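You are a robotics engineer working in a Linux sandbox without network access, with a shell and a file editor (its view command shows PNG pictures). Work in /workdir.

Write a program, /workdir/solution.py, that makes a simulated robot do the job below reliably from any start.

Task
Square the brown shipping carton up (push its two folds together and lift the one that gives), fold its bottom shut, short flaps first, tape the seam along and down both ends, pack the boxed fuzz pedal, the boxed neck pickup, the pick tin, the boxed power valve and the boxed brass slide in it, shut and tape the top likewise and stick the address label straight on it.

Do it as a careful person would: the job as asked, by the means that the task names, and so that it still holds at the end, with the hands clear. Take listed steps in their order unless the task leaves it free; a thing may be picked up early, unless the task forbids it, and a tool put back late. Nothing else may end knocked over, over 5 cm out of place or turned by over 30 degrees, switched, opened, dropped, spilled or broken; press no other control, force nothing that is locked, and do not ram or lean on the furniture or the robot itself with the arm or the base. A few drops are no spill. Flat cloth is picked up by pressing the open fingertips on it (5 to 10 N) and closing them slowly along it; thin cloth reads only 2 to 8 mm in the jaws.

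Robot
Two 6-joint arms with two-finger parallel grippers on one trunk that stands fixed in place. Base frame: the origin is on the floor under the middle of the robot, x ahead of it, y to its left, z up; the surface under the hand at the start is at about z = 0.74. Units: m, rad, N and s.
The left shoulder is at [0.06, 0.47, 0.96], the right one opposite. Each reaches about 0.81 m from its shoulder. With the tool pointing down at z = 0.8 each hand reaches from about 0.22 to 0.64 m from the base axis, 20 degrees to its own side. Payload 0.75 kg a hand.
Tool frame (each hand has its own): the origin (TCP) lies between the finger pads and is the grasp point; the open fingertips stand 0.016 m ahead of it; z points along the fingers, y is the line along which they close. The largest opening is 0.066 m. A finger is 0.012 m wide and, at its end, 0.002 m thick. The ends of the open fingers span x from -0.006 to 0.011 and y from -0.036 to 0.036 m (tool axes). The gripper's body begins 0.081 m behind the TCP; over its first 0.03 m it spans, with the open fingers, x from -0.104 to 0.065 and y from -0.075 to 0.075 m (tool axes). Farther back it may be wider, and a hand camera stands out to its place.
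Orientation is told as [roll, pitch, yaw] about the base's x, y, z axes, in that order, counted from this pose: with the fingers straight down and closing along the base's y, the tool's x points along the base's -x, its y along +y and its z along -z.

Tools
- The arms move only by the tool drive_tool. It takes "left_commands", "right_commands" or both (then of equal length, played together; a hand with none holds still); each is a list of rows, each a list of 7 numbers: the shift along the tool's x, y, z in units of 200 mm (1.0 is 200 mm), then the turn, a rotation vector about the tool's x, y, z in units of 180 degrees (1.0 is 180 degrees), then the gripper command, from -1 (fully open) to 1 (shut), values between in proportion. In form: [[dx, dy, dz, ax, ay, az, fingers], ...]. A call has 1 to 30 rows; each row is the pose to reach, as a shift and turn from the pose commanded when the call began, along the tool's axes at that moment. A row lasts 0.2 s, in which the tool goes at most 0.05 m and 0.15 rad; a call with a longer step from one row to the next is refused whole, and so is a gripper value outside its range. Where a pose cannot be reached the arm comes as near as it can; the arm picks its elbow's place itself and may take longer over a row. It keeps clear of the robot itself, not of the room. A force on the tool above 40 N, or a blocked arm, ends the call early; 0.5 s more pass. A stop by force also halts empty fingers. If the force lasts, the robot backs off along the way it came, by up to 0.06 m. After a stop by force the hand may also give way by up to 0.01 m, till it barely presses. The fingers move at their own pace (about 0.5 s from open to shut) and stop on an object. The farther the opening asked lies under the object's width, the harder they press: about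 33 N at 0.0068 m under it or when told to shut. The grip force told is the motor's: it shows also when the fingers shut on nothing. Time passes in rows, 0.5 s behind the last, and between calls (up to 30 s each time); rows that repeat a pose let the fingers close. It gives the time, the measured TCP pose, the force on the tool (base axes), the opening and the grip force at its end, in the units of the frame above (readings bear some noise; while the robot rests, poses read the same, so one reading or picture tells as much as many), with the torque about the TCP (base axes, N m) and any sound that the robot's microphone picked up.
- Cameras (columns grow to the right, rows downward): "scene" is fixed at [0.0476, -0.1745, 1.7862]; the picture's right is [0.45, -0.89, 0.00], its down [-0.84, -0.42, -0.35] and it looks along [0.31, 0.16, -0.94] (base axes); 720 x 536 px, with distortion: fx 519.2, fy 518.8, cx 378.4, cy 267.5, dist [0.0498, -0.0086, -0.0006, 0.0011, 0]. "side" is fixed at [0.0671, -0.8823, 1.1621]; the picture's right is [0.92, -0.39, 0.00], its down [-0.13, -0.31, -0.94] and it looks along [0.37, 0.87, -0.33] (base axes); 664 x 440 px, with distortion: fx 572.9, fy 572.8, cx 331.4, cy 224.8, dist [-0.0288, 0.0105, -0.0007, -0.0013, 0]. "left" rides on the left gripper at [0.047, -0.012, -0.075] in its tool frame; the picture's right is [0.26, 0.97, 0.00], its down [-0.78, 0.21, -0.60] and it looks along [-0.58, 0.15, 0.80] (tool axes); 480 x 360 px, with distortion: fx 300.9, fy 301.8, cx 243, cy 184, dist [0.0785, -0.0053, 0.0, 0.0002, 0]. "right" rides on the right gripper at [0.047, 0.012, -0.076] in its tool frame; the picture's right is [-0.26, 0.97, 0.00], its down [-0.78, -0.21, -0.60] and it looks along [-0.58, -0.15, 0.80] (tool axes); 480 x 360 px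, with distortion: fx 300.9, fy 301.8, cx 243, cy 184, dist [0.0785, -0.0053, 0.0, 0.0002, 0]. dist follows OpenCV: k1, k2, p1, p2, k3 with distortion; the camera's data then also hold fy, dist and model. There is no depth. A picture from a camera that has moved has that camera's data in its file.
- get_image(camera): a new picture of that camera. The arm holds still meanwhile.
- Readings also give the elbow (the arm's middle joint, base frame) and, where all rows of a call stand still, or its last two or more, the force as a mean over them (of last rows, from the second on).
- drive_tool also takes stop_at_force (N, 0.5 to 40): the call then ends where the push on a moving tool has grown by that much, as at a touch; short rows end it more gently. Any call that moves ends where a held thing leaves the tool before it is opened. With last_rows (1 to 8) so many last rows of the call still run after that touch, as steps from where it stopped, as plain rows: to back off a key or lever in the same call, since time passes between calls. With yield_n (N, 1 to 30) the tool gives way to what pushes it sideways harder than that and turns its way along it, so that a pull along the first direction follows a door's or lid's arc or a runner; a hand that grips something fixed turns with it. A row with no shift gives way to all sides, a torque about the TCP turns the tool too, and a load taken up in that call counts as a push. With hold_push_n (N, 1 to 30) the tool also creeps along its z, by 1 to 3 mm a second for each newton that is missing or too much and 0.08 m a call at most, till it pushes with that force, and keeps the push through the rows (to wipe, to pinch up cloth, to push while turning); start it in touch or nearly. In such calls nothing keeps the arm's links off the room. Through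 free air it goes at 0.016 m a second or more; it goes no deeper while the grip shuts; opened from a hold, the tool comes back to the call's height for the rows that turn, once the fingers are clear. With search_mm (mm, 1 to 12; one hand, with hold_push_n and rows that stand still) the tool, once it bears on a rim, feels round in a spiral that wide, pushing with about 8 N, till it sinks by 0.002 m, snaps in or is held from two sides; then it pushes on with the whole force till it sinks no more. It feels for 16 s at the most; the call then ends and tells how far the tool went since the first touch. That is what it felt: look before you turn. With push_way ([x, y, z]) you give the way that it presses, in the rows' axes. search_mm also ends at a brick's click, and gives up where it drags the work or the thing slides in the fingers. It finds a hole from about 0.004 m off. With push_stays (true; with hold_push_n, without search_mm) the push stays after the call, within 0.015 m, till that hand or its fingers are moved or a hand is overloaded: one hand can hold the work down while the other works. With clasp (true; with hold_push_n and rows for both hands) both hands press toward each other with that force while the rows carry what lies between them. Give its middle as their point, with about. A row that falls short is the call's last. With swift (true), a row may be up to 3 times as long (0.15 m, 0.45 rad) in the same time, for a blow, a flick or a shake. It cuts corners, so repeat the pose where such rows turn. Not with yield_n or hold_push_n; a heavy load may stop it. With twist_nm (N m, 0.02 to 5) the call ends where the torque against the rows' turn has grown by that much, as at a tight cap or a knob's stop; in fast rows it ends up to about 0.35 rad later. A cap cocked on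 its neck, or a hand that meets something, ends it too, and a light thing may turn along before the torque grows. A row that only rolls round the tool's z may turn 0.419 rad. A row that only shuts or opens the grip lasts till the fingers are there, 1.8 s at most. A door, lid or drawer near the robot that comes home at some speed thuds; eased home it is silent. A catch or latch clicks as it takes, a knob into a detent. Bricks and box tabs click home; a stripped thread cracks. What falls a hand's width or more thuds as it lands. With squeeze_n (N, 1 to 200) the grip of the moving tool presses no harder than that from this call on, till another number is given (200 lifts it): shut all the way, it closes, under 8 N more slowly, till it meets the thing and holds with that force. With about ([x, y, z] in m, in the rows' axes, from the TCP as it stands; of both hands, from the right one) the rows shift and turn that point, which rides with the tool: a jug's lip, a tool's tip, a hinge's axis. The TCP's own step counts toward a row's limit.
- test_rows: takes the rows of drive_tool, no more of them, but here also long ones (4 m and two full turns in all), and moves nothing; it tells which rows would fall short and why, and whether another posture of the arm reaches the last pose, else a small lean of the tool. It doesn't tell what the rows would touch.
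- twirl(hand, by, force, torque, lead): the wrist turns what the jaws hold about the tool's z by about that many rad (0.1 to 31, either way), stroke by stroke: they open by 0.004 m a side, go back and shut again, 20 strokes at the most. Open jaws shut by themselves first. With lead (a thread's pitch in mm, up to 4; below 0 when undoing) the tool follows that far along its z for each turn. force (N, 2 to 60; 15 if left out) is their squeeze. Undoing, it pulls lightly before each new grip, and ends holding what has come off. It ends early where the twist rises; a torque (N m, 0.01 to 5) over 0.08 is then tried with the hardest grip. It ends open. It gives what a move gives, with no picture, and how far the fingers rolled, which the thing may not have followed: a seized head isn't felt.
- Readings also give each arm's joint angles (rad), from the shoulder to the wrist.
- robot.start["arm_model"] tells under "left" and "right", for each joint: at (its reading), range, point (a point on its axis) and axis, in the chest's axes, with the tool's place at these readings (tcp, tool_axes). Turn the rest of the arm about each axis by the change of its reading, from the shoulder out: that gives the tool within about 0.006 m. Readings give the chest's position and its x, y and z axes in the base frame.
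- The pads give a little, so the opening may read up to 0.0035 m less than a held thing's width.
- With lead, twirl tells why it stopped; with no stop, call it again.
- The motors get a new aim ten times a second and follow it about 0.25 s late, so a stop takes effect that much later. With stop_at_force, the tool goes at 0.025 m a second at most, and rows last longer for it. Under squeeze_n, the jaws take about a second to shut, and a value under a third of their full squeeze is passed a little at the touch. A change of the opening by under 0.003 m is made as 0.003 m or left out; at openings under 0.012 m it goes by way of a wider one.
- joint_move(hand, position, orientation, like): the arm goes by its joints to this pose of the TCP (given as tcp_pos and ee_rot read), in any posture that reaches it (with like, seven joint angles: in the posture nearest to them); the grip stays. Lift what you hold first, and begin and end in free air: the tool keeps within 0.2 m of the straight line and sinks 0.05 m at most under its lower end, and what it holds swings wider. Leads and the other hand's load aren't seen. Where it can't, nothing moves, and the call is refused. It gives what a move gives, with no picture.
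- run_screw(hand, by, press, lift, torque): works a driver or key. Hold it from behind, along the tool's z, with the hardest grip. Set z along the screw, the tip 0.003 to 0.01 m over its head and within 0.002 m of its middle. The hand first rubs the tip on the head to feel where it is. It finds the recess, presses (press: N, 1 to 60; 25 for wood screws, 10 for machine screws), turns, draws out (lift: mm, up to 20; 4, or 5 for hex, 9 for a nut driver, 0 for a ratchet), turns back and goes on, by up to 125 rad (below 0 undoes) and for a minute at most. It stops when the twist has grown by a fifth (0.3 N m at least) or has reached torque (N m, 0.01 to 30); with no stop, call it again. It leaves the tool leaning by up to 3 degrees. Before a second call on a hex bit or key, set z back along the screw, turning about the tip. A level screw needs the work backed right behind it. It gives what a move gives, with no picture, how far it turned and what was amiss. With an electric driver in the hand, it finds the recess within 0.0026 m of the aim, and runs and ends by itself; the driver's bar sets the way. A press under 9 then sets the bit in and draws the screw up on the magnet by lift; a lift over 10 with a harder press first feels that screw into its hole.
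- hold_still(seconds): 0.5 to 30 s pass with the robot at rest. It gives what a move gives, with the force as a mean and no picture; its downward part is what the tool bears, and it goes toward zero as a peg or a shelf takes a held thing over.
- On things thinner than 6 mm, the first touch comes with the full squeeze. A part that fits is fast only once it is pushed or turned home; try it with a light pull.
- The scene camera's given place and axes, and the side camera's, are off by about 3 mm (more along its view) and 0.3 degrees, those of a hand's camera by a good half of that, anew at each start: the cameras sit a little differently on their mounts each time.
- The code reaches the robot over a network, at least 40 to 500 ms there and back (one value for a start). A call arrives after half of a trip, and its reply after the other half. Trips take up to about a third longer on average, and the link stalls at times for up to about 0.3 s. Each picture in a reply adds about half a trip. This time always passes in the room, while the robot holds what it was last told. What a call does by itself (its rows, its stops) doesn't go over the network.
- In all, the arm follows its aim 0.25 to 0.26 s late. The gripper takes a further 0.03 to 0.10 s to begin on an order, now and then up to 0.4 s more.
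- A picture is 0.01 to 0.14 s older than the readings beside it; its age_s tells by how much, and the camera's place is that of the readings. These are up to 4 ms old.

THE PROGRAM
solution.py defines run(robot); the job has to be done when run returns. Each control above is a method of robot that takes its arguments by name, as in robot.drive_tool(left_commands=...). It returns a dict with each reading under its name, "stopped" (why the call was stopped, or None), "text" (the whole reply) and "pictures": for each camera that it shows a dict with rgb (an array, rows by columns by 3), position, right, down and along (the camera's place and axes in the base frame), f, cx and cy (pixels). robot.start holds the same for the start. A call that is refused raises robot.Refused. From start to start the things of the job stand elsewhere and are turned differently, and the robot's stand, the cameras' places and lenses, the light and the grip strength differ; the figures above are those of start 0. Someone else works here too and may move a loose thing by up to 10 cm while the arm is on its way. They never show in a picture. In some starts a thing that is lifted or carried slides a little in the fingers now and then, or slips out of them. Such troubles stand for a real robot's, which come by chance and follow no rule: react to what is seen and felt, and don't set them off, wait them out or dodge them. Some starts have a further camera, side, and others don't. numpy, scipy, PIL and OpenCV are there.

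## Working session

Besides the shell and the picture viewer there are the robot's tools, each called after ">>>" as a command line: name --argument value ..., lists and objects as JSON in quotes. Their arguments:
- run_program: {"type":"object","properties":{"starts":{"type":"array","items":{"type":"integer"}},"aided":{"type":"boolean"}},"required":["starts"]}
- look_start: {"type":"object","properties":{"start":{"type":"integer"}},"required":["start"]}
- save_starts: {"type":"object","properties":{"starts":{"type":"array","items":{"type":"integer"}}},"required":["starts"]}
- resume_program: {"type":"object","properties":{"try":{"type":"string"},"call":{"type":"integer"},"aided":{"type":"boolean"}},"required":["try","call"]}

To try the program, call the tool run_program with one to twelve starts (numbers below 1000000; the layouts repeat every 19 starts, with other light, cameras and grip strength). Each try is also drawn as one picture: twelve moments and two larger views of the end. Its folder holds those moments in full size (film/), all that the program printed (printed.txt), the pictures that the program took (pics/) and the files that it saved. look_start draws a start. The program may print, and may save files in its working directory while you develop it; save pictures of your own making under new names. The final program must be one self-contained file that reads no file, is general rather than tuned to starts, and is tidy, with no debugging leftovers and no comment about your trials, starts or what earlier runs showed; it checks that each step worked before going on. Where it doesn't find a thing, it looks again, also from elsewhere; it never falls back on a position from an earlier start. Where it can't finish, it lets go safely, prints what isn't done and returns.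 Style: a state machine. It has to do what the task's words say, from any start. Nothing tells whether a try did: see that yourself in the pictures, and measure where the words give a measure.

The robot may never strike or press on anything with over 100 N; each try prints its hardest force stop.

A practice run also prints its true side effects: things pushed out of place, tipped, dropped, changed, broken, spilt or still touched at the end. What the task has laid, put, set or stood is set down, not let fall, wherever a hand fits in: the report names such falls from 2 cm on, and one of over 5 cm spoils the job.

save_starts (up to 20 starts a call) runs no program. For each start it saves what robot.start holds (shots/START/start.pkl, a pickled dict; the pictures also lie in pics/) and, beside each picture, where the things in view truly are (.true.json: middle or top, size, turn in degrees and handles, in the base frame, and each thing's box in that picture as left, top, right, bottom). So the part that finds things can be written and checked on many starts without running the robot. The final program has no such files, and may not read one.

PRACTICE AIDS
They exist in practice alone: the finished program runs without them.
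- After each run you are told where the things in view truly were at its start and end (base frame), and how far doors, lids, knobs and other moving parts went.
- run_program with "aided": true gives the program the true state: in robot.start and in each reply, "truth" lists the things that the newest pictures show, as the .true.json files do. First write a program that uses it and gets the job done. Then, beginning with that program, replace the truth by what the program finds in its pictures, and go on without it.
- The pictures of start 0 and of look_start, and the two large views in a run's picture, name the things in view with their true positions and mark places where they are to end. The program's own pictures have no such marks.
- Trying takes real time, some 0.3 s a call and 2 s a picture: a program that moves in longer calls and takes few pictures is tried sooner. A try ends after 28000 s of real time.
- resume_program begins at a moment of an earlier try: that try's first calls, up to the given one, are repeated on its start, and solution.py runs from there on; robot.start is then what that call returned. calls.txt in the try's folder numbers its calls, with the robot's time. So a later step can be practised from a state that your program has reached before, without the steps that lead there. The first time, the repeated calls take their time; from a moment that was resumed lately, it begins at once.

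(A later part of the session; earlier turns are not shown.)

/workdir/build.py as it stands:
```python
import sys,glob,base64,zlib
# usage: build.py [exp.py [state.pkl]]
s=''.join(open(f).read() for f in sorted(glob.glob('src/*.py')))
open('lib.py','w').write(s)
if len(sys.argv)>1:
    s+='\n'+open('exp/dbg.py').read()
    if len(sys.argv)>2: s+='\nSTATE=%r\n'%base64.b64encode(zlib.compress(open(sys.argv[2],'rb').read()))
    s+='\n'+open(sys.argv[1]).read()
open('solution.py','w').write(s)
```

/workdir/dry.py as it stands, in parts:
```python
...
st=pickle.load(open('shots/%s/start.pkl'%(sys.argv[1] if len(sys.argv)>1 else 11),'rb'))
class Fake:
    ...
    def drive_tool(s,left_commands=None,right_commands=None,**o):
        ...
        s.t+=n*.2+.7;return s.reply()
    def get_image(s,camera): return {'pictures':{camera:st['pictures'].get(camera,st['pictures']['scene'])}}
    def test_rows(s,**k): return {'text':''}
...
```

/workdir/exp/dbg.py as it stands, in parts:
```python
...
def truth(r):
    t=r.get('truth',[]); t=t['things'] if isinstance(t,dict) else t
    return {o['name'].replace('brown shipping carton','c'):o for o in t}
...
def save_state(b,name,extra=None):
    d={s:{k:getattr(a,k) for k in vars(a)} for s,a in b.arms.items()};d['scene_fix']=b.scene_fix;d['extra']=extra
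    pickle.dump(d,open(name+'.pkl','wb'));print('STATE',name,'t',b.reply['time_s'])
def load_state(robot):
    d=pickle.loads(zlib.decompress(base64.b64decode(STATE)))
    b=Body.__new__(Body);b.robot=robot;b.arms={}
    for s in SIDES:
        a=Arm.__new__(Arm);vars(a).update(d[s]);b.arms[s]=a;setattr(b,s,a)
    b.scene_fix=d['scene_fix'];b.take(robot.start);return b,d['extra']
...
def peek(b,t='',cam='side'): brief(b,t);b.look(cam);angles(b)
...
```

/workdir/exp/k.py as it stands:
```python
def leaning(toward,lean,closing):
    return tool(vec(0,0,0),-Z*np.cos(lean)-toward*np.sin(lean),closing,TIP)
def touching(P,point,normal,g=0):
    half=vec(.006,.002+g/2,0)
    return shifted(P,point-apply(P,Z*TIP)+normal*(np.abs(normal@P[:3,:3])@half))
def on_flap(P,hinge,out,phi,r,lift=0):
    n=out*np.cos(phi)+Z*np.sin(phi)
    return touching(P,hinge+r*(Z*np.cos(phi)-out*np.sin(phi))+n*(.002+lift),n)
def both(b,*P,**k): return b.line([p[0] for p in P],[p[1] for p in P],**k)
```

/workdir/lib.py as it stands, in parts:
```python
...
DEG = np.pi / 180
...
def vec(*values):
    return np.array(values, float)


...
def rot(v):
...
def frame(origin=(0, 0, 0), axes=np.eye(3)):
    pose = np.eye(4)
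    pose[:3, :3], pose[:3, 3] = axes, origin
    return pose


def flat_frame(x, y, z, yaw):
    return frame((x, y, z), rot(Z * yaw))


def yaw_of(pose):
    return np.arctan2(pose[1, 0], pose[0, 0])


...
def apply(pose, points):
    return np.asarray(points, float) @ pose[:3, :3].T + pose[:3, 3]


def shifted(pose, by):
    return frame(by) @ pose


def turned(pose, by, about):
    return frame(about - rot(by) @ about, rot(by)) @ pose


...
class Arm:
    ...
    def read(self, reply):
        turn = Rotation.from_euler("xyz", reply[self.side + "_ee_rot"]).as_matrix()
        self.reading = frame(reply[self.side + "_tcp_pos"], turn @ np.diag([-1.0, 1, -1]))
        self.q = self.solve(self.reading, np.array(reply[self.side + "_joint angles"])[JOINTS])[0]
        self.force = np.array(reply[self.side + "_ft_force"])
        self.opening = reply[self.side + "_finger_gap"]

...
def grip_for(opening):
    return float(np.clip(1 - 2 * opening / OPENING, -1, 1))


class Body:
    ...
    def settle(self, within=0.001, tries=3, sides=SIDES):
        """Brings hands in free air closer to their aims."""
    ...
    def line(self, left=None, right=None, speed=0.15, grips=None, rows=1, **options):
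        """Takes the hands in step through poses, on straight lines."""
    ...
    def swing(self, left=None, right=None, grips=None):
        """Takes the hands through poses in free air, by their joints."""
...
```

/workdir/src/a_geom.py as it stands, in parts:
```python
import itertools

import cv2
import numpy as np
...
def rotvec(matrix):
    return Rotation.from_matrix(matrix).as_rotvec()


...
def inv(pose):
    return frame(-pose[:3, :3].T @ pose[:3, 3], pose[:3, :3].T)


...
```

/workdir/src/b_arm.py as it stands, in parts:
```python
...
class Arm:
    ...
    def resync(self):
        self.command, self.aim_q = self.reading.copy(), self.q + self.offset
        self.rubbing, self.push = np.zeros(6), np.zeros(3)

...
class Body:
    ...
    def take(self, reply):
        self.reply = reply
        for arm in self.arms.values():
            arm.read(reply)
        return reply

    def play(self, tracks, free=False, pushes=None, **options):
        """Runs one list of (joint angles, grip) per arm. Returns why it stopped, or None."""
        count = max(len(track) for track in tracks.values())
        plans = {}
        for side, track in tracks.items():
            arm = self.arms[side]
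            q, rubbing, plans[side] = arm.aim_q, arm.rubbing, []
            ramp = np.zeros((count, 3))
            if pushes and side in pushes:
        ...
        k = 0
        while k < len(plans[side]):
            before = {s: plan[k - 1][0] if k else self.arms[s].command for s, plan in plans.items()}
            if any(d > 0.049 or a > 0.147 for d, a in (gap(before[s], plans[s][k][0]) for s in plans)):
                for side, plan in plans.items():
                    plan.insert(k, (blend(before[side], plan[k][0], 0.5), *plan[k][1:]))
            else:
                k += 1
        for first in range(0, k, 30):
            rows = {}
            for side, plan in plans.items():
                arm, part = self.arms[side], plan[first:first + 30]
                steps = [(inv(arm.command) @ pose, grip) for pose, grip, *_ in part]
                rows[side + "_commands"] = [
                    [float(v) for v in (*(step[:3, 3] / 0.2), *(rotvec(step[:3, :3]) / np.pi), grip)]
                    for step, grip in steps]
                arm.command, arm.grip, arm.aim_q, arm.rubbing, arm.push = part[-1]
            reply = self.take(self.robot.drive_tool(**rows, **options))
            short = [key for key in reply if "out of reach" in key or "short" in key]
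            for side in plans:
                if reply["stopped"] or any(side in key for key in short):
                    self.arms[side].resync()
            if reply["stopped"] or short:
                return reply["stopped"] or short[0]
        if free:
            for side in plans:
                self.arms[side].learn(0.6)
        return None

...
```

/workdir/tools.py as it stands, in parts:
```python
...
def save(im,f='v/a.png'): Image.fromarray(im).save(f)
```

>>> resume_program --try "035_start11" --call 62 --aided true

```text
start 11: the program ran to its end; ended at 112 s after 38 calls; force stops 0; side effects: mo carton is still touched; mo carton back is still touched; mo carton back bottom is still touched; picture: runs/039_start11/film.png
truly, at the start (base frame, m): brown shipping carton middle [0.384, 0.023, 0.742], turned -85.0 degrees; boxed fuzz pedal middle [0.515, 0.307, 0.768], turned -88.0 degrees; brown shipping carton inside top [0.339, 0.019, 0.813], turned -85.0 degrees; boxed neck pickup middle [0.432, 0.312, 0.759], turned -93.0 degrees; pick tin middle [0.35, 0.322, 0.754], turned -85.0 degrees; boxed power valve middle [0.495, 0.209, 0.762], turned 1.0 degrees; boxed brass slide middle [0.365, 0.22, 0.759], turned -4.0 degrees; address label middle [0.362, -0.45, 0.815], turned -90.0 degrees; brown shipping carton back bottom flap middle [0.309, -0.124, 0.751], turned to 0.0 degrees (shut 90.0, open 0.0); order tray middle [0.43, 0.272, 0.746], turned -90.0 degrees; brown shipping carton right bottom flap middle [0.316, -0.153, 0.744], turned to -0.0 degrees (shut 90.0, open 0.0); brown shipping carton front bottom flap middle [0.298, 0.016, 0.742], turned to 0.0 degrees (shut 90.0, open 0.0); brown shipping carton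 back wall middle [0.395, -0.117, 0.751], turned to 178.0 degrees (shut 90.0, open 0.0); brown shipping carton left bottom flap middle [0.299, 0.046, 0.748], turned to 0.0 degrees (shut 90.0, open 0.0); brown shipping carton left wall middle [0.381, 0.053, 0.748], turned to 2.0 degrees (shut 90.0, open 0.0); brown shipping carton left top flap middle [0.463, 0.06, 0.748], turned to 0.0 degrees (shut 90.0, open 0.0)
truly, at the end (base frame, m): brown shipping carton middle [0.416, -0.132, 0.938], turned 27.0 degrees; boxed fuzz pedal middle [0.515, 0.307, 0.768], turned -88.0 degrees; brown shipping carton inside top [0.382, -0.07, 0.984], turned 27.0 degrees; boxed neck pickup middle [0.432, 0.312, 0.759], turned -93.0 degrees; pick tin middle [0.35, 0.322, 0.754], turned -85.0 degrees; boxed power valve middle [0.495, 0.209, 0.762], turned 1.0 degrees; boxed brass slide middle [0.365, 0.22, 0.759], turned -4.0 degrees; address label middle [0.362, -0.45, 0.815], turned -90.0 degrees; brown shipping carton back bottom flap middle [0.351, -0.01, 1.027], turned to 7.2 degrees (shut 90.0, open 0.0); brown shipping carton front bottom flap middle [0.41, -0.128, 1.023], turned to 13.3 degrees (shut 90.0, open 0.0); brown shipping carton back wall middle [0.351, -0.003, 0.941], turned to 90.9 degrees (shut 90.0, open 0.0); brown shipping carton right bottom flap middle [0.442, -0.038, 0.998], turned to 73.9 degrees (shut 90.0, open 0.0); brown shipping carton left bottom flap middle [0.323, -0.1, 0.989], turned to 80.3 degrees (shut 90.0, open 0.0); brown shipping carton right wall middle [0.474, -0.021, 0.943], turned to 89.1 degrees (shut 90.0, open 0.0); brown shipping carton left wall middle [0.293, -0.114, 0.935], turned to 89.1 degrees (shut 90.0, open 0.0); brown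 shipping carton front top flap middle [0.418, -0.129, 0.851], turned to -0.3 degrees (shut 90.0, open 0.0)
truly, parts that move: brown shipping carton back bottom flap turns from 90 (shut) to 0 (open) degrees: 0 at the start, -0.2 to 21.2 on the way, 7.2 at the end; brown shipping carton right bottom flap turns from 90 (shut) to 0 (open) degrees: -0 at the start, -0 to 112.4 on the way, 73.9 at the end; brown shipping carton front bottom flap turns from 90 (shut) to 0 (open) degrees: 0 at the start, -0.1 to 40.1 on the way, 13.3 at the end; brown shipping carton back wall turns from 90 (shut) to 0 (open) degrees: 178 at the start, 90.9 to 178 on the way, 90.9 at the end; brown shipping carton left bottom flap turns from 90 (shut) to 0 (open) degrees: 0 at the start, 0 to 108.7 on the way, 80.3 at the end; brown shipping carton left wall turns from 90 (shut) to 0 (open) degrees: 2 at the start, 2 to 89.1 on the way, 89.1 at the end; brown shipping carton left top flap turns from 90 (shut) to 0 (open) degrees: 0 at the start, 0 to 0 on the way, 0 at the end; brown shipping carton right wall turns from 90 (shut) to 0 (open) degrees: 86.8 at the start, 86.8 to 89.1 on the way, 89.1 at the end
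W=88 rightB=80 rightW=88 | ([0.308, -0.07, 0.861], -87.0, 90)
tilted t 89.6   | l tip [ 0.392 -0.01   0.909] F [ 1.1 -1.4  0.1] | r tip [ 0.318 -0.135  0.918] F [-2.6  0.5  5.4]
     backW=93 frontB=29 leftB=88 leftW=87 rightB=87 rightW=87 | ([0.314, -0.072, 0.861], -84.0, 90)
pinched t 90.9   | l tip [ 0.39  -0.012  0.91 ] F [ 2.6 -1.5 -0.1] | r tip [ 0.323 -0.137  0.915] F [-0.3  1.3 -3.5]
     backW=93 frontB=40 leftB=89 leftW=87 rightB=86 rightW=87 | ([0.313, -0.075, 0.865], -83.0, 91)
STATE t5a t 90.9
behind t 93.2   | l tip [0.475 0.009 0.958] F [-4.8  5.2 -1.6] | r tip [ 0.325 -0.136  0.919] F [ 2.   0.8 -1. ]
     backB=1 backW=93 frontB=39 leftB=88 leftW=87 rightB=86 rightW=87 | ([0.314, -0.074, 0.868], -84.0, 92)
B90 t 96.3   | l tip [0.429 0.017 0.915] F [6.9 2.1 7.2] | r tip [ 0.32  -0.137  0.918] F [-2.6 -0.4 -1.2]
     backB=21 backW=92 frontB=39 leftB=88 leftW=88 rightB=86 rightW=88 | ([0.3, -0.081, 0.865], -71.0, 90)
out t 99.1   | l tip [0.408 0.008 0.904] F [1.  0.7 3. ] | r tip [ 0.359 -0.178  0.967] F [-1.   0.4 -2.4]
     backB=7 backT=-1 backW=91 frontB=14 leftB=81 leftW=89 rightB=74 rightW=89 | ([0.292, -0.107, 0.861], -54.0, 90)
  ! 101.0 stopped in row 4 (right hand) : the held thing left the tool; the commanded pose is now the measured one
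near t 101.0 stopped in row 4 (right hand): the held thing left the tool; the comma  | l tip [0.409 0.009 0.904] F [-2.1  1.9 -0.1] | r tip [ 0.359 -0.189  0.966] F [ 0.5 -0.1  0.8]
     backB=7 backW=91 frontB=14 leftB=81 leftW=89 rightB=74 rightW=89 | ([0.294, -0.107, 0.862], -54.0, 90)
A90 t 107.7   | l tip [0.417 0.015 0.904] F [-0.5  2.9  0.3] | r tip [ 0.359 -0.142  0.91 ] F [-2.2 -0.8  7.7]
     backB=8 backT=2 backW=91 frontB=13 leftB=80 leftW=89 rightB=74 rightW=89 | ([0.336, -0.116, 0.861], -40.0, 90)
STATE t5b t 107.7
yawed t 110.0   | l tip [ 0.333 -0.014  0.91 ] F [-2.5  3.3  0.2] | r tip [ 0.443 -0.13   0.901] F [-2.8 -5.5  1. ]
     backB=7 backW=91 frontB=13 leftB=80 leftW=89 rightB=74 rightW=89 | ([0.411, -0.136, 0.861], 26.0, 90)
off t 111.7   | l tip [ 0.333 -0.015  0.988] F [-0.8  0.8 -2.7] | r tip [ 0.447 -0.126  0.977] F [ 1.7 -2.4 -3.6]
     backB=7 backW=91 frontB=13 leftB=80 leftW=89 rightB=74 rightW=89 | ([0.416, -0.132, 0.937], 27.0, 89)
STATE t5 t 111.7
 t 111.7   | l tip [ 0.333 -0.015  0.988] F [-0.8  0.8 -2.7] | r tip [ 0.447 -0.126  0.977] F [ 1.7 -2.4 -3.6]
     backB=7 backW=91 frontB=13 leftB=80 leftW=89 rightB=74 rightW=89 | ([0.416, -0.132, 0.937], 27.0, 89)
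```

```bash
cd /workdir && head -8 runs/039_start11/printed.txt | cut -c1-170; ls runs/039_start11/pics | grep png | tr '\n' ' '; python3 - <<'E'
from PIL import Image
import glob
fs=sorted(glob.glob('runs/039_start11/pics/*side.png'))
fs=[f for f in fs if int(f.split('/')[-1][:3])>62][1:7]
W=Image.new('RGB',(1260,760))
for i,f in enumerate(fs): W.paste(Image.open(f).crop((200,30,480,283)).resize((420,380),Image.LANCZOS),(i%3*420,i//3*380))
W.save('v/m.png');print(fs)
E
```

```text
120 t 76.4   | l tip [ 0.396 -0.006  0.895] F [ 0.9 -1.8  5.8] | r tip [ 0.404 -0.13   0.894] F [0.8 0.8 5.5]
     backW=93 leftB=109 leftW=87 rightB=112 rightW=87 | ([0.314, -0.069, 0.861], -85.0, 90)
astride t 83.8   | l tip [ 0.392 -0.01   0.908] F [ 1.2  0.  -0.7] | r tip [ 0.316 -0.139  0.97 ] F [-3.1 -2.8 -1.5]
     backW=93 leftB=90 leftW=87 rightB=57 rightW=87 | ([0.31, -0.07, 0.861], -86.0, 90)
down t 86.3   | l tip [ 0.392 -0.01   0.909] F [1.2 0.4 0.6] | r tip [ 0.32  -0.136  0.916] F [1.6 1.5 4.3]
     backW=92 leftB=89 leftW=88 rightB=80 rightW=88 | ([0.308, -0.07, 0.861], -87.0, 90)
tilted t 89.6   | l tip [ 0.392 -0.01   0.909] F [ 1.1 -1.4  0.1] | r tip [ 0.318 -0.135  0.918] F [-2.6  0.5  5.4]
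     backW=93 frontB=29 leftB=88 leftW=87 rightB=87 rightW=87 | ([0.314, -0.072, 0.861], -84.0, 90)
078_scene.png 088_side.png 094_side.png 097_side.png 100_side.png 102_side.png 104_side.png 108_side.png 111_side.png 114_side.png 118_side.png 120_side.png 122_side.png 123_scene.png ['runs/039_start11/pics/094_side.png', 'runs/039_start11/pics/097_side.png', 'runs/039_start11/pics/100_side.png', 'runs/039_start11/pics/102_side.png', 'runs/039_start11/pics/104_side.png', 'runs/039_start11/pics/108_side.png']
```

View /workdir/v/m.png

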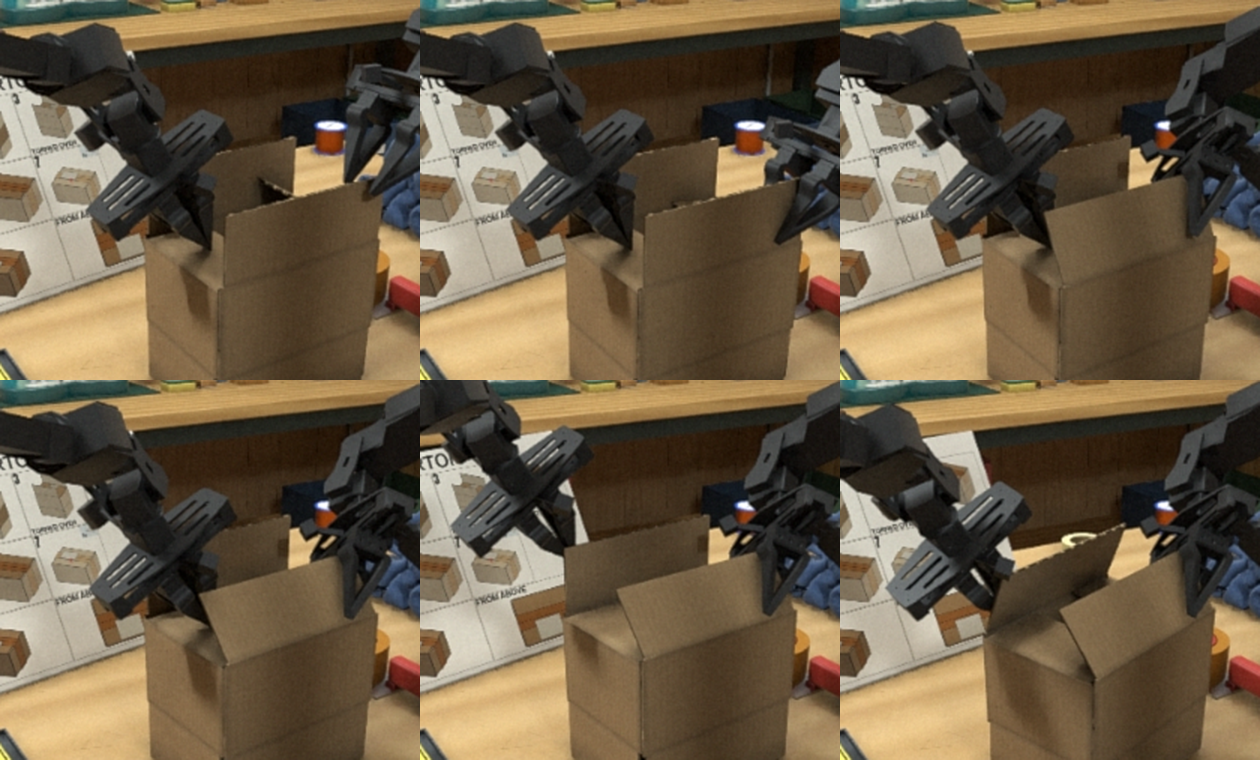

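```bash
cd /workdir && cat >> exp/k.py <<'E'
def true_stand(b,rim):
    T=truth(b.robot.get_image(camera='scene'));T.update(truth(b.robot.get_image(camera='side')))
    c=T['c'];yaw=c['yaw']*DEG;w=[o['now'] for k,o in T.items() if k in('c left wall','c right wall')];rack=(w[0]-90)*DEG if w else 0
    n=rot(Z*yaw)@vec(-np.sin(-rack),np.cos(rack),0)*1;p=np.array(c['centre'])+.072*rot(Z*yaw)@vec(np.sin(rack),np.cos(rack),0)
    return flat_frame(p[0],p[1],rim,yaw+np.pi/2-rack/2*0)
E
cat exp/k.py - > exp/t6.py <<'E'
def run(robot):
    b,e=load_state(robot)
    S=true_stand(b,.912);f,a=S[:3,0],S[:3,1];print(S[:3,3],yaw_of(S)/DEG)
    def F(phi,lift=0,r=.045): return [on_flap(leaning(s*a,30*DEG,a),apply(S,(-.005,s*.102,-.004)),s*a,phi*DEG,r,lift) for s in(1,-1)]
    b.line(shifted(b.left.aim,Z*.15+a*.05),shifted(b.right.aim,Z*.15-a*.05),free=True)
    b.swing(*[shifted(p,Z*.05) for p in F(0,.08)],grips=dict(left=1,right=1))
    both(b,F(0,.03),free=True);b.settle()
    if both(b,*[F(p) for p in range(0,113,14)],speed=.08): return
    peek(b,'112')
    b.line(shifted(b.left.aim,-f*.01),[F(90,.005)[1],F(50,.02)[1]],speed=.1,free=False)
    S=true_stand(b,.912);f,a=S[:3,0],S[:3,1];print(S[:3,3],yaw_of(S)/DEG)
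    H=apply(S,(.072,-.064,0))
    def R(z,psi=0,back=0):
        P=touching(leaning(-a,35*DEG,f),H+Z*z,Z);return turned(P@frame((0,0,-back)),-a*psi*DEG,H)
    b.line(right=[shifted(b.right.aim,-a*.05+Z*.04),shifted(R(.06),-a*.07)],grips=dict(right=grip_for(.03)),free=True)
    b.line(right=R(.055),speed=.08,free=True);b.settle(sides=['right']);peek(b,'astride')
    b.line(right=R(-.007),speed=.06);peek(b,'down')
    b.line(right=[R(-.007,p) for p in(10,20,30)]+[R(-.004,45),R(0,56)],speed=.08,grips=dict(right=grip_for(.018)));peek(b,'tilted');save_state(b,'t6a')
    L=leaning(a,35*DEG,a)
    def B(phi,lift=0,r=.045,y=.07): return on_flap(L,apply(S,(.072,y,0)),f,phi*DEG,r,lift)
    b.line(left=[shifted(b.left.aim,Z*.06+a*.045),B(45,.03,.07,.09),B(45,.015)],free=True);b.line(left=B(47),speed=.04);peek(b,'on')
    b.line(right=R(0,46,.085),speed=.08,grips=dict(right=grip_for(.025)));peek(b,'out')
    b.line(left=[B(p) for p in(60,75,90)],speed=.08);b.line(left=b.left.aim,rows=2,pushes=dict(left=-Z*8));peek(b,'B90')
    def A(phi,lift=0,r=.045,y=-.07): return on_flap(leaning(-a,35*DEG,a),apply(S,(-.072,y,0)),-f,phi*DEG,r,lift)
    b.line(right=[A(0,-.03,.06,-.15),A(0,.025,.05,-.14),A(0,.02)],grips=dict(right=1),free=True);peek(b,'near')
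    b.line(right=[A(p) for p in range(0,91,15)],speed=.08);b.line(right=b.right.aim,rows=2,pushes=dict(right=-Z*6));peek(b,'A90')
    save_state(b,'t6b')
    def D(yaw,z): return [touching(leaning(s*a,30*DEG,a),apply(S@flat_frame(0,0,0,yaw*DEG),(s*.027,s*.07,z)),Z) for s in(1,-1)]
    press=dict(left=-Z*6,right=-Z*6)
    both(b,*[D(t,.002) for t in np.linspace(0,66,7)],speed=.08,pushes=press);peek(b,'yawed')
    both(b,D(66,.07),speed=.08,free=True);peek(b,'off');save_state(b,'t6');peek(b,'','scene')
E
python3 - <<'E'
s=open('/workdir/dry.py').read()
s=s.replace("def get_image(s,camera): return {'pictures':{camera:st['pictures'].get(camera,st['pictures']['scene'])}}","def get_image(s,camera): return {'pictures':{camera:st['pictures'].get(camera,st['pictures']['scene'])},'truth':[dict(name='brown shipping carton',**eval(os.environ.get('C','dict(centre=[.312,-.07,.861],yaw=-86)')))]}")
open('/workdir/dry.py','w').write(s)
E
python3 build.py exp/t6.py t1.pkl && python3 dry.py
```

```text
dry ok: 48 s, 25 callscall 2 left near singular: q4 1 jump 13 [40.  6. 95. 23. 60. 30.]
call 2 right near singular: q4 0 jump 24 [ 19.   1. 102.  31.  71.   6.]
call 15 right near singular: q4 10 jump 31 [ 40.  15. 124. 168.  21. -59.]
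call 18 right near singular: q4 10 jump 21 [ 35.  -4. 130.  93.  11.  19.]
```

```bash
cd /workdir && cat exp/k.py - > exp/t6.py <<'E'
def run(robot):
    b,e=load_state(robot)
    S=true_stand(b,.912);f,a=S[:3,0],S[:3,1];print(S[:3,3],yaw_of(S)/DEG)
    def F(phi,lift=0,r=.045): return [on_flap(leaning(s*a,30*DEG,a),apply(S,(.003,s*.102,-.004)),s*a,phi*DEG,r,lift) for s in(1,-1)]
    b.line(shifted(b.left.aim,Z*.15+a*.05),shifted(b.right.aim,Z*.15-a*.05),free=True)
    b.swing(*[shifted(p,Z*.05) for p in F(0,.08)],grips=dict(left=1,right=1))
    both(b,F(0,.03),free=True);b.settle()
    if both(b,*[F(p) for p in range(0,113,14)],speed=.08): return
    peek(b,'112')
    b.line([F(90,.005)[0],F(50,.02)[0]],shifted(b.right.aim,f*.012),speed=.1,free=False)
    S=true_stand(b,.912);f,a=S[:3,0],S[:3,1];print(S[:3,3],yaw_of(S)/DEG)
    H=apply(S,(-.072,.064,0))
    def L(z,psi=0,back=0):
        P=touching(leaning(a,35*DEG,-f),H+Z*z,Z);return turned(P@frame((0,0,-back)),a*psi*DEG,H)
    b.line(left=[shifted(b.left.aim,a*.05+Z*.04),shifted(L(.06),a*.07)],grips=dict(left=grip_for(.03)),free=True)
    b.line(left=L(.055),speed=.08,free=True);b.settle(sides=['left']);peek(b,'astride')
    b.line(left=L(-.007),speed=.06);peek(b,'down')
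    b.line(left=[L(-.007,p) for p in(10,20,30)]+[L(-.004,45),L(0,56)],speed=.08,grips=dict(left=grip_for(.018)));peek(b,'tilted');save_state(b,'t6a')
    def A(phi,lift=0,r=.045,y=-.07): return on_flap(leaning(-a,35*DEG,a),apply(S,(-.072,y,0)),-f,phi*DEG,r,lift)
    b.line(right=[shifted(b.right.aim,Z*.06-a*.045),A(45,.03,.07,-.09),A(45,.015)],free=True);b.line(right=A(47),speed=.04);peek(b,'on')
    b.line(left=L(0,46,.085),speed=.08,grips=dict(left=grip_for(.025)));peek(b,'out')
    b.line(right=[A(p) for p in(60,75,90)],speed=.08);b.line(right=b.right.aim,rows=2,pushes=dict(right=-Z*8));peek(b,'A90')
    P=turned(leaning(a,35*DEG,a),-a*8*DEG,vec(0,0,0))
    def B(phi,lift=0,r=.045,y=.07): return on_flap(P,apply(S,(.072,y,0)),f,phi*DEG,r,lift)
    b.line(left=[B(0,-.03,.06,.15),B(0,.025,.05,.14),B(0,.02)],grips=dict(left=1),free=True);peek(b,'behind')
    b.line(left=[B(p) for p in range(0,91,15)],speed=.08);b.line(left=b.left.aim,rows=2,pushes=dict(left=-Z*6));peek(b,'B90')
    save_state(b,'t6b')
    def D(yaw,z): return [touching(leaning(s*a,30*DEG,a),apply(S@flat_frame(0,0,0,yaw*DEG),(s*.027,s*.07,z)),Z) for s in(1,-1)]
    press=dict(left=-Z*6,right=-Z*6)
    both(b,*[D(t,.002) for t in np.linspace(0,66,7)],speed=.08,pushes=press);peek(b,'yawed')
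    both(b,D(66,.07),speed=.08,free=True);peek(b,'off');save_state(b,'t6');peek(b,'','scene')
E
python3 build.py exp/t6.py t1.pkl && python3 dry.py
```

```text
dry ok: 49 s, 25 callscall 2 left near singular: q4 1 jump 19 [40.  7. 94. 23. 60. 29.]
call 2 right near singular: q4 0 jump 10 [ 18.   2. 100.  31.  72.   6.]
```

>>> resume_program --try "035_start11" --call 62 --aided true

```text
start 11: the program ran to its end; ended at 111 s after 40 calls; force stops 0; side effects: none; picture: runs/040_start11/film.png
truly, at the start (base frame, m): brown shipping carton middle [0.384, 0.023, 0.742], turned -85.0 degrees; boxed fuzz pedal middle [0.515, 0.307, 0.768], turned -88.0 degrees; brown shipping carton inside top [0.339, 0.019, 0.813], turned -85.0 degrees; boxed neck pickup middle [0.432, 0.312, 0.759], turned -93.0 degrees; pick tin middle [0.35, 0.322, 0.754], turned -85.0 degrees; boxed power valve middle [0.495, 0.209, 0.762], turned 1.0 degrees; boxed brass slide middle [0.365, 0.22, 0.759], turned -4.0 degrees; address label middle [0.362, -0.45, 0.815], turned -90.0 degrees; brown shipping carton back bottom flap middle [0.309, -0.124, 0.751], turned to 0.0 degrees (shut 90.0, open 0.0); order tray middle [0.43, 0.272, 0.746], turned -90.0 degrees; brown shipping carton right bottom flap middle [0.316, -0.153, 0.744], turned to -0.0 degrees (shut 90.0, open 0.0); brown shipping carton front bottom flap middle [0.298, 0.016, 0.742], turned to 0.0 degrees (shut 90.0, open 0.0); brown shipping carton back wall middle [0.395, -0.117, 0.751], turned to 178.0 degrees (shut 90.0, open 0.0); brown shipping carton left bottom flap middle [0.299, 0.046, 0.748], turned to 0.0 degrees (shut 90.0, open 0.0); brown shipping carton left wall middle [0.381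, 0.053, 0.748], turned to 2.0 degrees (shut 90.0, open 0.0); brown shipping carton left top flap middle [0.463, 0.06, 0.748], turned to 0.0 degrees (shut 90.0, open 0.0)
truly, at the end (base frame, m): brown shipping carton middle [0.501, -0.014, 0.742], turned -104.0 degrees; boxed fuzz pedal middle [0.515, 0.307, 0.768], turned -88.0 degrees; brown shipping carton inside top [0.457, -0.003, 0.813], turned -104.0 degrees; boxed neck pickup middle [0.432, 0.312, 0.759], turned -93.0 degrees; pick tin middle [0.35, 0.322, 0.754], turned -85.0 degrees; boxed power valve middle [0.495, 0.209, 0.762], turned 1.0 degrees; boxed brass slide middle [0.365, 0.22, 0.759], turned -4.0 degrees; address label middle [0.362, -0.45, 0.815], turned -90.0 degrees; brown shipping carton back bottom flap middle [0.417, 0.009, 0.885], turned to 0.1 degrees (shut 90.0, open 0.0); brown shipping carton back wall middle [0.501, -0.012, 0.885], turned to 89.6 degrees (shut 90.0, open 0.0); brown shipping carton right wall middle [0.476, -0.112, 0.814], turned to 90.4 degrees (shut 90.0, open 0.0); brown shipping carton right bottom flap middle [0.422, -0.066, 0.813], turned to 61.7 degrees (shut 90.0, open 0.0); brown shipping carton back top flap middle [0.585, -0.033, 0.885], turned to 1.4 degrees (shut 90.0, open 0.0); brown shipping carton right top flap middle [0.557, -0.131, 0.814], turned to 1.3 degrees (shut 90.0, open 0.0); brown shipping carton left bottom flap middle [0.451, 0.077, 0.814], turned to 49.2 degrees (shut 90.0, open 0.0); brown shipping carton front bottom flap middle [0.417, 0.007, 0.745], turned to 4.9 degrees (shut 90.0, open 0.0)
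truly, parts that move: brown shipping carton back bottom flap turns from 90 (shut) to 0 (open) degrees: 0 at the start, -1.4 to 2.1 on the way, 0.1 at the end; brown shipping carton right bottom flap turns from 90 (shut) to 0 (open) degrees: -0 at the start, -0 to 106.7 on the way, 61.7 at the end; brown shipping carton front bottom flap turns from 90 (shut) to 0 (open) degrees: 0 at the start, -1.3 to 32.9 on the way, 4.9 at the end; brown shipping carton back wall turns from 90 (shut) to 0 (open) degrees: 178 at the start, 89.3 to 178 on the way, 89.6 at the end; brown shipping carton left bottom flap turns from 90 (shut) to 0 (open) degrees: 0 at the start, 0 to 99.6 on the way, 49.2 at the end; brown shipping carton left wall turns from 90 (shut) to 0 (open) degrees: 2 at the start, 2 to 90.7 on the way, 90.7 at the end; brown shipping carton left top flap turns from 90 (shut) to 0 (open) degrees: 0 at the start, 0 to 0 on the way, 0 at the end; brown shipping carton right wall turns from 90 (shut) to 0 (open) degrees: 86.8 at the start, 86.8 to 90.7 on the way, 90.4 at the end
ckW=93 frontB=-1 leftB=78 leftW=87 rightB=107 rightW=87 | ([0.313, -0.061, 0.861], -85.0, 90)
  ! 90.5 stopped in row 13 (left hand) : the held thing left the tool; the commanded pose is now the measured one
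tilted t 90.5 stopped in row 13 (left hand): the held thing left the tool; the comma  | l tip [0.309 0.001 0.92 ] F [-0.5  0.   0.9] | r tip [ 0.405 -0.116  0.896] F [-1.9 -0.4  1.3]
     backB=-1 backW=90 frontB=33 leftB=84 leftW=90 rightB=106 rightW=90 | ([0.313, -0.065, 0.861], -86.0, 90)
STATE t6a t 90.5
on t 93.8   | l tip [0.31  0.001 0.92 ] F [ 0.3 -0.9  0.2] | r tip [ 0.342 -0.121  0.95 ] F [-5.9 -2.7  1. ]
     backB=-1 backW=90 frontB=33 leftB=84 leftW=90 rightB=85 rightW=90 | ([0.317, -0.065, 0.862], -85.0, 90)
out t 95.7   | l tip [0.354 0.06  0.961] F [-0.3 -0.3 -3.9] | r tip [ 0.347 -0.123  0.949] F [-3.9 -1.8 -0.5]
     backB=-1 backW=91 frontB=14 leftB=82 leftW=89 rightB=73 rightW=89 | ([0.329, 0.008, 0.861], -99.0, 90)
A90 t 97.9   | l tip [0.354 0.06  0.962] F [ 2.6 -1.7 -1.9] | r tip [ 0.361 -0.126  0.905] F [0.2 1.2 2.4]
     backB=-1 backW=91 frontB=14 leftB=82 leftW=89 rightB=73 rightW=89 | ([0.329, 0.008, 0.861], -99.0, 90)
behind t 103.0   | l tip [0.489 0.045 0.953] F [-3.3 10.2  0. ] | r tip [ 0.365 -0.133  0.902] F [-1.  -4.3  1.8]
     backB=1 backW=90 frontB=6 leftB=63 leftW=90 rightB=62 rightW=90 | ([0.507, -0.026, 0.861], -157.0, 51)
B90 t 106.0   | l tip [0.446 0.056 0.908] F [ 8.3 13.1  5.1] | r tip [ 0.364 -0.14   0.897] F [ -4.7 -11.8   3. ]
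     backB=2 backW=89 frontB=5 leftB=50 leftW=91 rightB=62 rightT=1 rightW=91 | ([0.484, -0.028, 0.834], -139.0, 39)
STATE t6b t 106.0
  ! 108.6 stopped in row 7 (left hand) : the held thing left the tool; the commanded pose is now the measured one
yawed t 108.6 stopped in row 7 (left hand): the held thing left the tool; the comman  | l tip [0.331 0.006 0.903] F [-0.1  0.  -0.5] | r tip [ 0.427 -0.118  0.903] F [ 1.1 -0.3 -0.9]
     backT=1 backW=90 frontB=5 leftB=49 rightB=62 rightT=1 rightW=90 | ([0.501, -0.014, 0.742], -104.0, 0)
off t 110.5   | l tip [ 0.327 -0.002  0.98 ] F [ 0.5 -0.5 -2.2] | r tip [ 0.441 -0.101  0.979] F [-4.7 -4.4 -2. ]
     backT=1 backW=90 frontB=5 leftB=49 rightB=62 rightT=1 rightW=90 | ([0.501, -0.014, 0.742], -104.0, 0)
STATE t6 t 110.5
 t 110.5   | l tip [ 0.327 -0.002  0.98 ] F [ 0.5 -0.5 -2.2] | r tip [ 0.441 -0.101  0.979] F [-4.7 -4.4 -2. ]
     backT=1 backW=90 frontB=5 leftB=49 rightB=62 rightT=1 rightW=90 | ([0.501, -0.014, 0.742], -104.0, 0)
```

```bash
cd /workdir && head -8 runs/040_start11/printed.txt | cut -c1-170; python3 - <<'E'
from PIL import Image
import glob
fs=sorted(glob.glob('runs/040_start11/pics/*side.png'))
fs=[f for f in fs if int(f.split('/')[-1][:3])>80][0:4]
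W=Image.new('RGB',(1400,400))
for i,f in enumerate(fs): W.paste(Image.open(f).crop((240,20,450,260)).resize((350,400),Image.LANCZOS),(i*350,0))
W.save('v/m.png');print(fs)
E
```

```text
[ 0.383 -0.061  0.912] 3.999999999999993
112 t 76.5   | l tip [0.393 0.    0.902] F [1.2 0.4 6.5] | r tip [ 0.398 -0.121  0.899] F [0.7 0.4 6. ]
     backB=-1 backW=93 frontB=-1 leftB=100 leftW=87 rightB=105 rightW=87 | ([0.314, -0.06, 0.861], -85.0, 90)
[ 0.384 -0.051  0.912] 4.999999999999995
astride t 85.0   | l tip [0.307 0.006 0.97 ] F [ 1.8 -2.3 -1.6] | r tip [ 0.404 -0.116  0.896] F [-3.  -1.   2.6]
     backB=-1 backW=93 frontB=-1 leftB=50 leftW=87 rightB=107 rightW=87 | ([0.313, -0.061, 0.861], -85.0, 90)
down t 87.0   | l tip [0.307 0.002 0.916] F [ 1.7 -1.3  5. ] | r tip [ 0.404 -0.116  0.896] F [-2.6 -0.2  2.3]
     backB=-1 backW=93 frontB=-1 leftB=78 leftW=87 rightB=107 rightW=87 | ([0.313, -0.061, 0.861], -85.0, 90)
['runs/040_start11/pics/090_side.png', 'runs/040_start11/pics/093_side.png', 'runs/040_start11/pics/099_side.png', 'runs/040_start11/pics/101_side.png']
```

View /workdir/v/m.png

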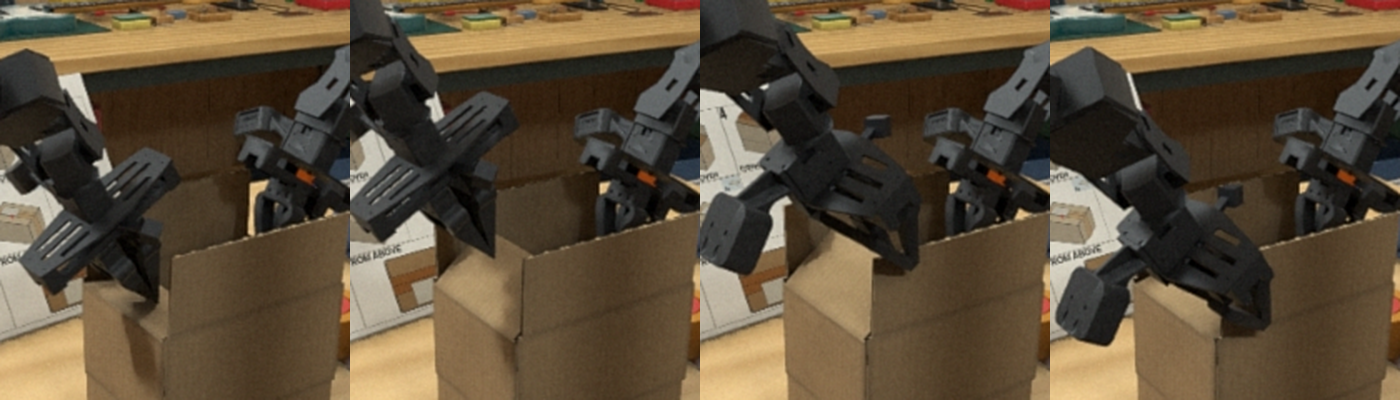

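```bash
cd /workdir && head -14 runs/038_start11/printed.txt | cut -c1-130; grep -n "row" runs/040_start11/calls.txt | head -3
python3 - <<'E'
s=open('/workdir/src/b_arm.py').read()
old=s[s.index("        for first in range(0, k, 30):"):s.index("        if free:\n            for side in plans:")]
new='''        first = 0
        while first < k:
            rows = {}
            for side, plan in plans.items():
                arm, part = self.arms[side], plan[first:first + 30]
                steps = [(inv(arm.command) @ pose, grip) for pose, grip, *_ in part]
                rows[side + "_commands"] = [
                    [float(v) for v in (*(step[:3, 3] / 0.2), *(rotvec(step[:3, :3]) / np.pi), grip)]
                    for step, grip in steps]
                arm.command, arm.grip, arm.aim_q, arm.rubbing, arm.push = part[-1]
            reply = self.take(self.robot.drive_tool(**rows, **options))
            short = [key for key in reply if "out of reach" in key or "short" in key]
            for side in plans:
                if reply["stopped"] or any(side in key for key in short):
                    self.arms[side].resync()
            let_go = re.search(r"row (\\d+).*held thing left", reply["stopped"] or "")
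            if let_go and not holding:
                first += int(let_go[1]) - 1
                rest = {side: [(q, grip) for _, grip, q, *_ in plan[first:]] for side, plan in plans.items()}
                return self.play(rest, free, pushes, **options)
            if reply["stopped"] or short:
                return reply["stopped"] or short[0]
            first += 30
'''
s=s.replace(old,new).replace("def play(self, tracks, free=False, pushes=None, **options):","def play(self, tracks, free=False, pushes=None, holding=False, **options):")
open('/workdir/src/b_arm.py','w').write(s)
s=open('/workdir/src/a_geom.py').read().replace("import itertools\n","import itertools\nimport re\n");open('/workdir/src/a_geom.py','w').write(s)
E
grep -n "the commanded pose" -r runs/040_start11/printed.txt | head -2
```

```text
(0, 15, 30) t 74.8   | l tip [0.384 0.024 0.944] F [-4.8  9.9  1.2] | r tip [ 0.399 -0.163  0.945] F [-4.3 -8.6  2.4]
     backW=93 leftB=15 leftW=87 rightB=15 rightW=87 | ([0.318, -0.07, 0.861], -86.0, 90)
(45, 60, 75) t 76.1   | l tip [ 0.385 -0.002  0.925] F [-3.4  7.4  3.6] | r tip [ 0.398 -0.137  0.924] F [ 2.7 -3.7  6. ]
     backW=93 leftB=63 leftW=88 rightB=66 rightW=88 | ([0.318, -0.07, 0.861], -86.0, 90)
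(90, 105, 120) t 77.2   | l tip [ 0.382 -0.006  0.899] F [ 2.9 -3.1  5.9] | r tip [ 0.395 -0.133  0.896] F [1.7 0.3 6.1]
     backW=93 leftB=105 leftW=87 rightB=111 rightW=87 | ([0.315, -0.07, 0.861], -86.0, 90)
(135,) t 78.1   | l tip [ 0.38  -0.003  0.891] F [ 3.6 -7.5  1.6] | r tip [ 0.392 -0.135  0.887] F [-0.4  1.8  6.1]
     backW=93 leftB=117 leftW=87 rightB=123 rightW=87 | ([0.313, -0.07, 0.861], -86.0, 90)
push t 79.3   | l tip [ 0.379 -0.001  0.889] F [ 2.2 -7.6  3.8] | r tip [ 0.392 -0.137  0.883] F [1.  3.8 8.2]
     backW=93 leftB=121 leftW=87 rightB=129 rightW=87 | ([0.313, -0.07, 0.861], -86.0, 90)
off t 81.0   | l tip [0.377 0.028 0.959] F [ 4.2 -5.4 -0.2] | r tip [ 0.39  -0.165  0.958] F [ 4.1  3.2 -1.2]
     backW=93 leftB=64 leftW=87 rightB=68 rightW=87 | ([0.313, -0.07, 0.861], -86.0, 90)
pre t 85.4   | l tip [ 0.279 -0.062  0.962] F [-1.9  4.6 -1.1] | r tip [ 0.489 -0.072  0.962] F [-5.1 -2.9 -1.7]
     backT=1 backW=93 leftB=64 leftW=87 rightB=68 rightW=87 | ([0.313, -0.07, 0.861], -86.0, 90)
9:  ! 90.5 stopped in row 13 (left hand) : the held thing left the tool; the commanded pose is now the measured one
24:  ! 108.6 stopped in row 7 (left hand) : the held thing left the tool; the commanded pose is now the measured one
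```

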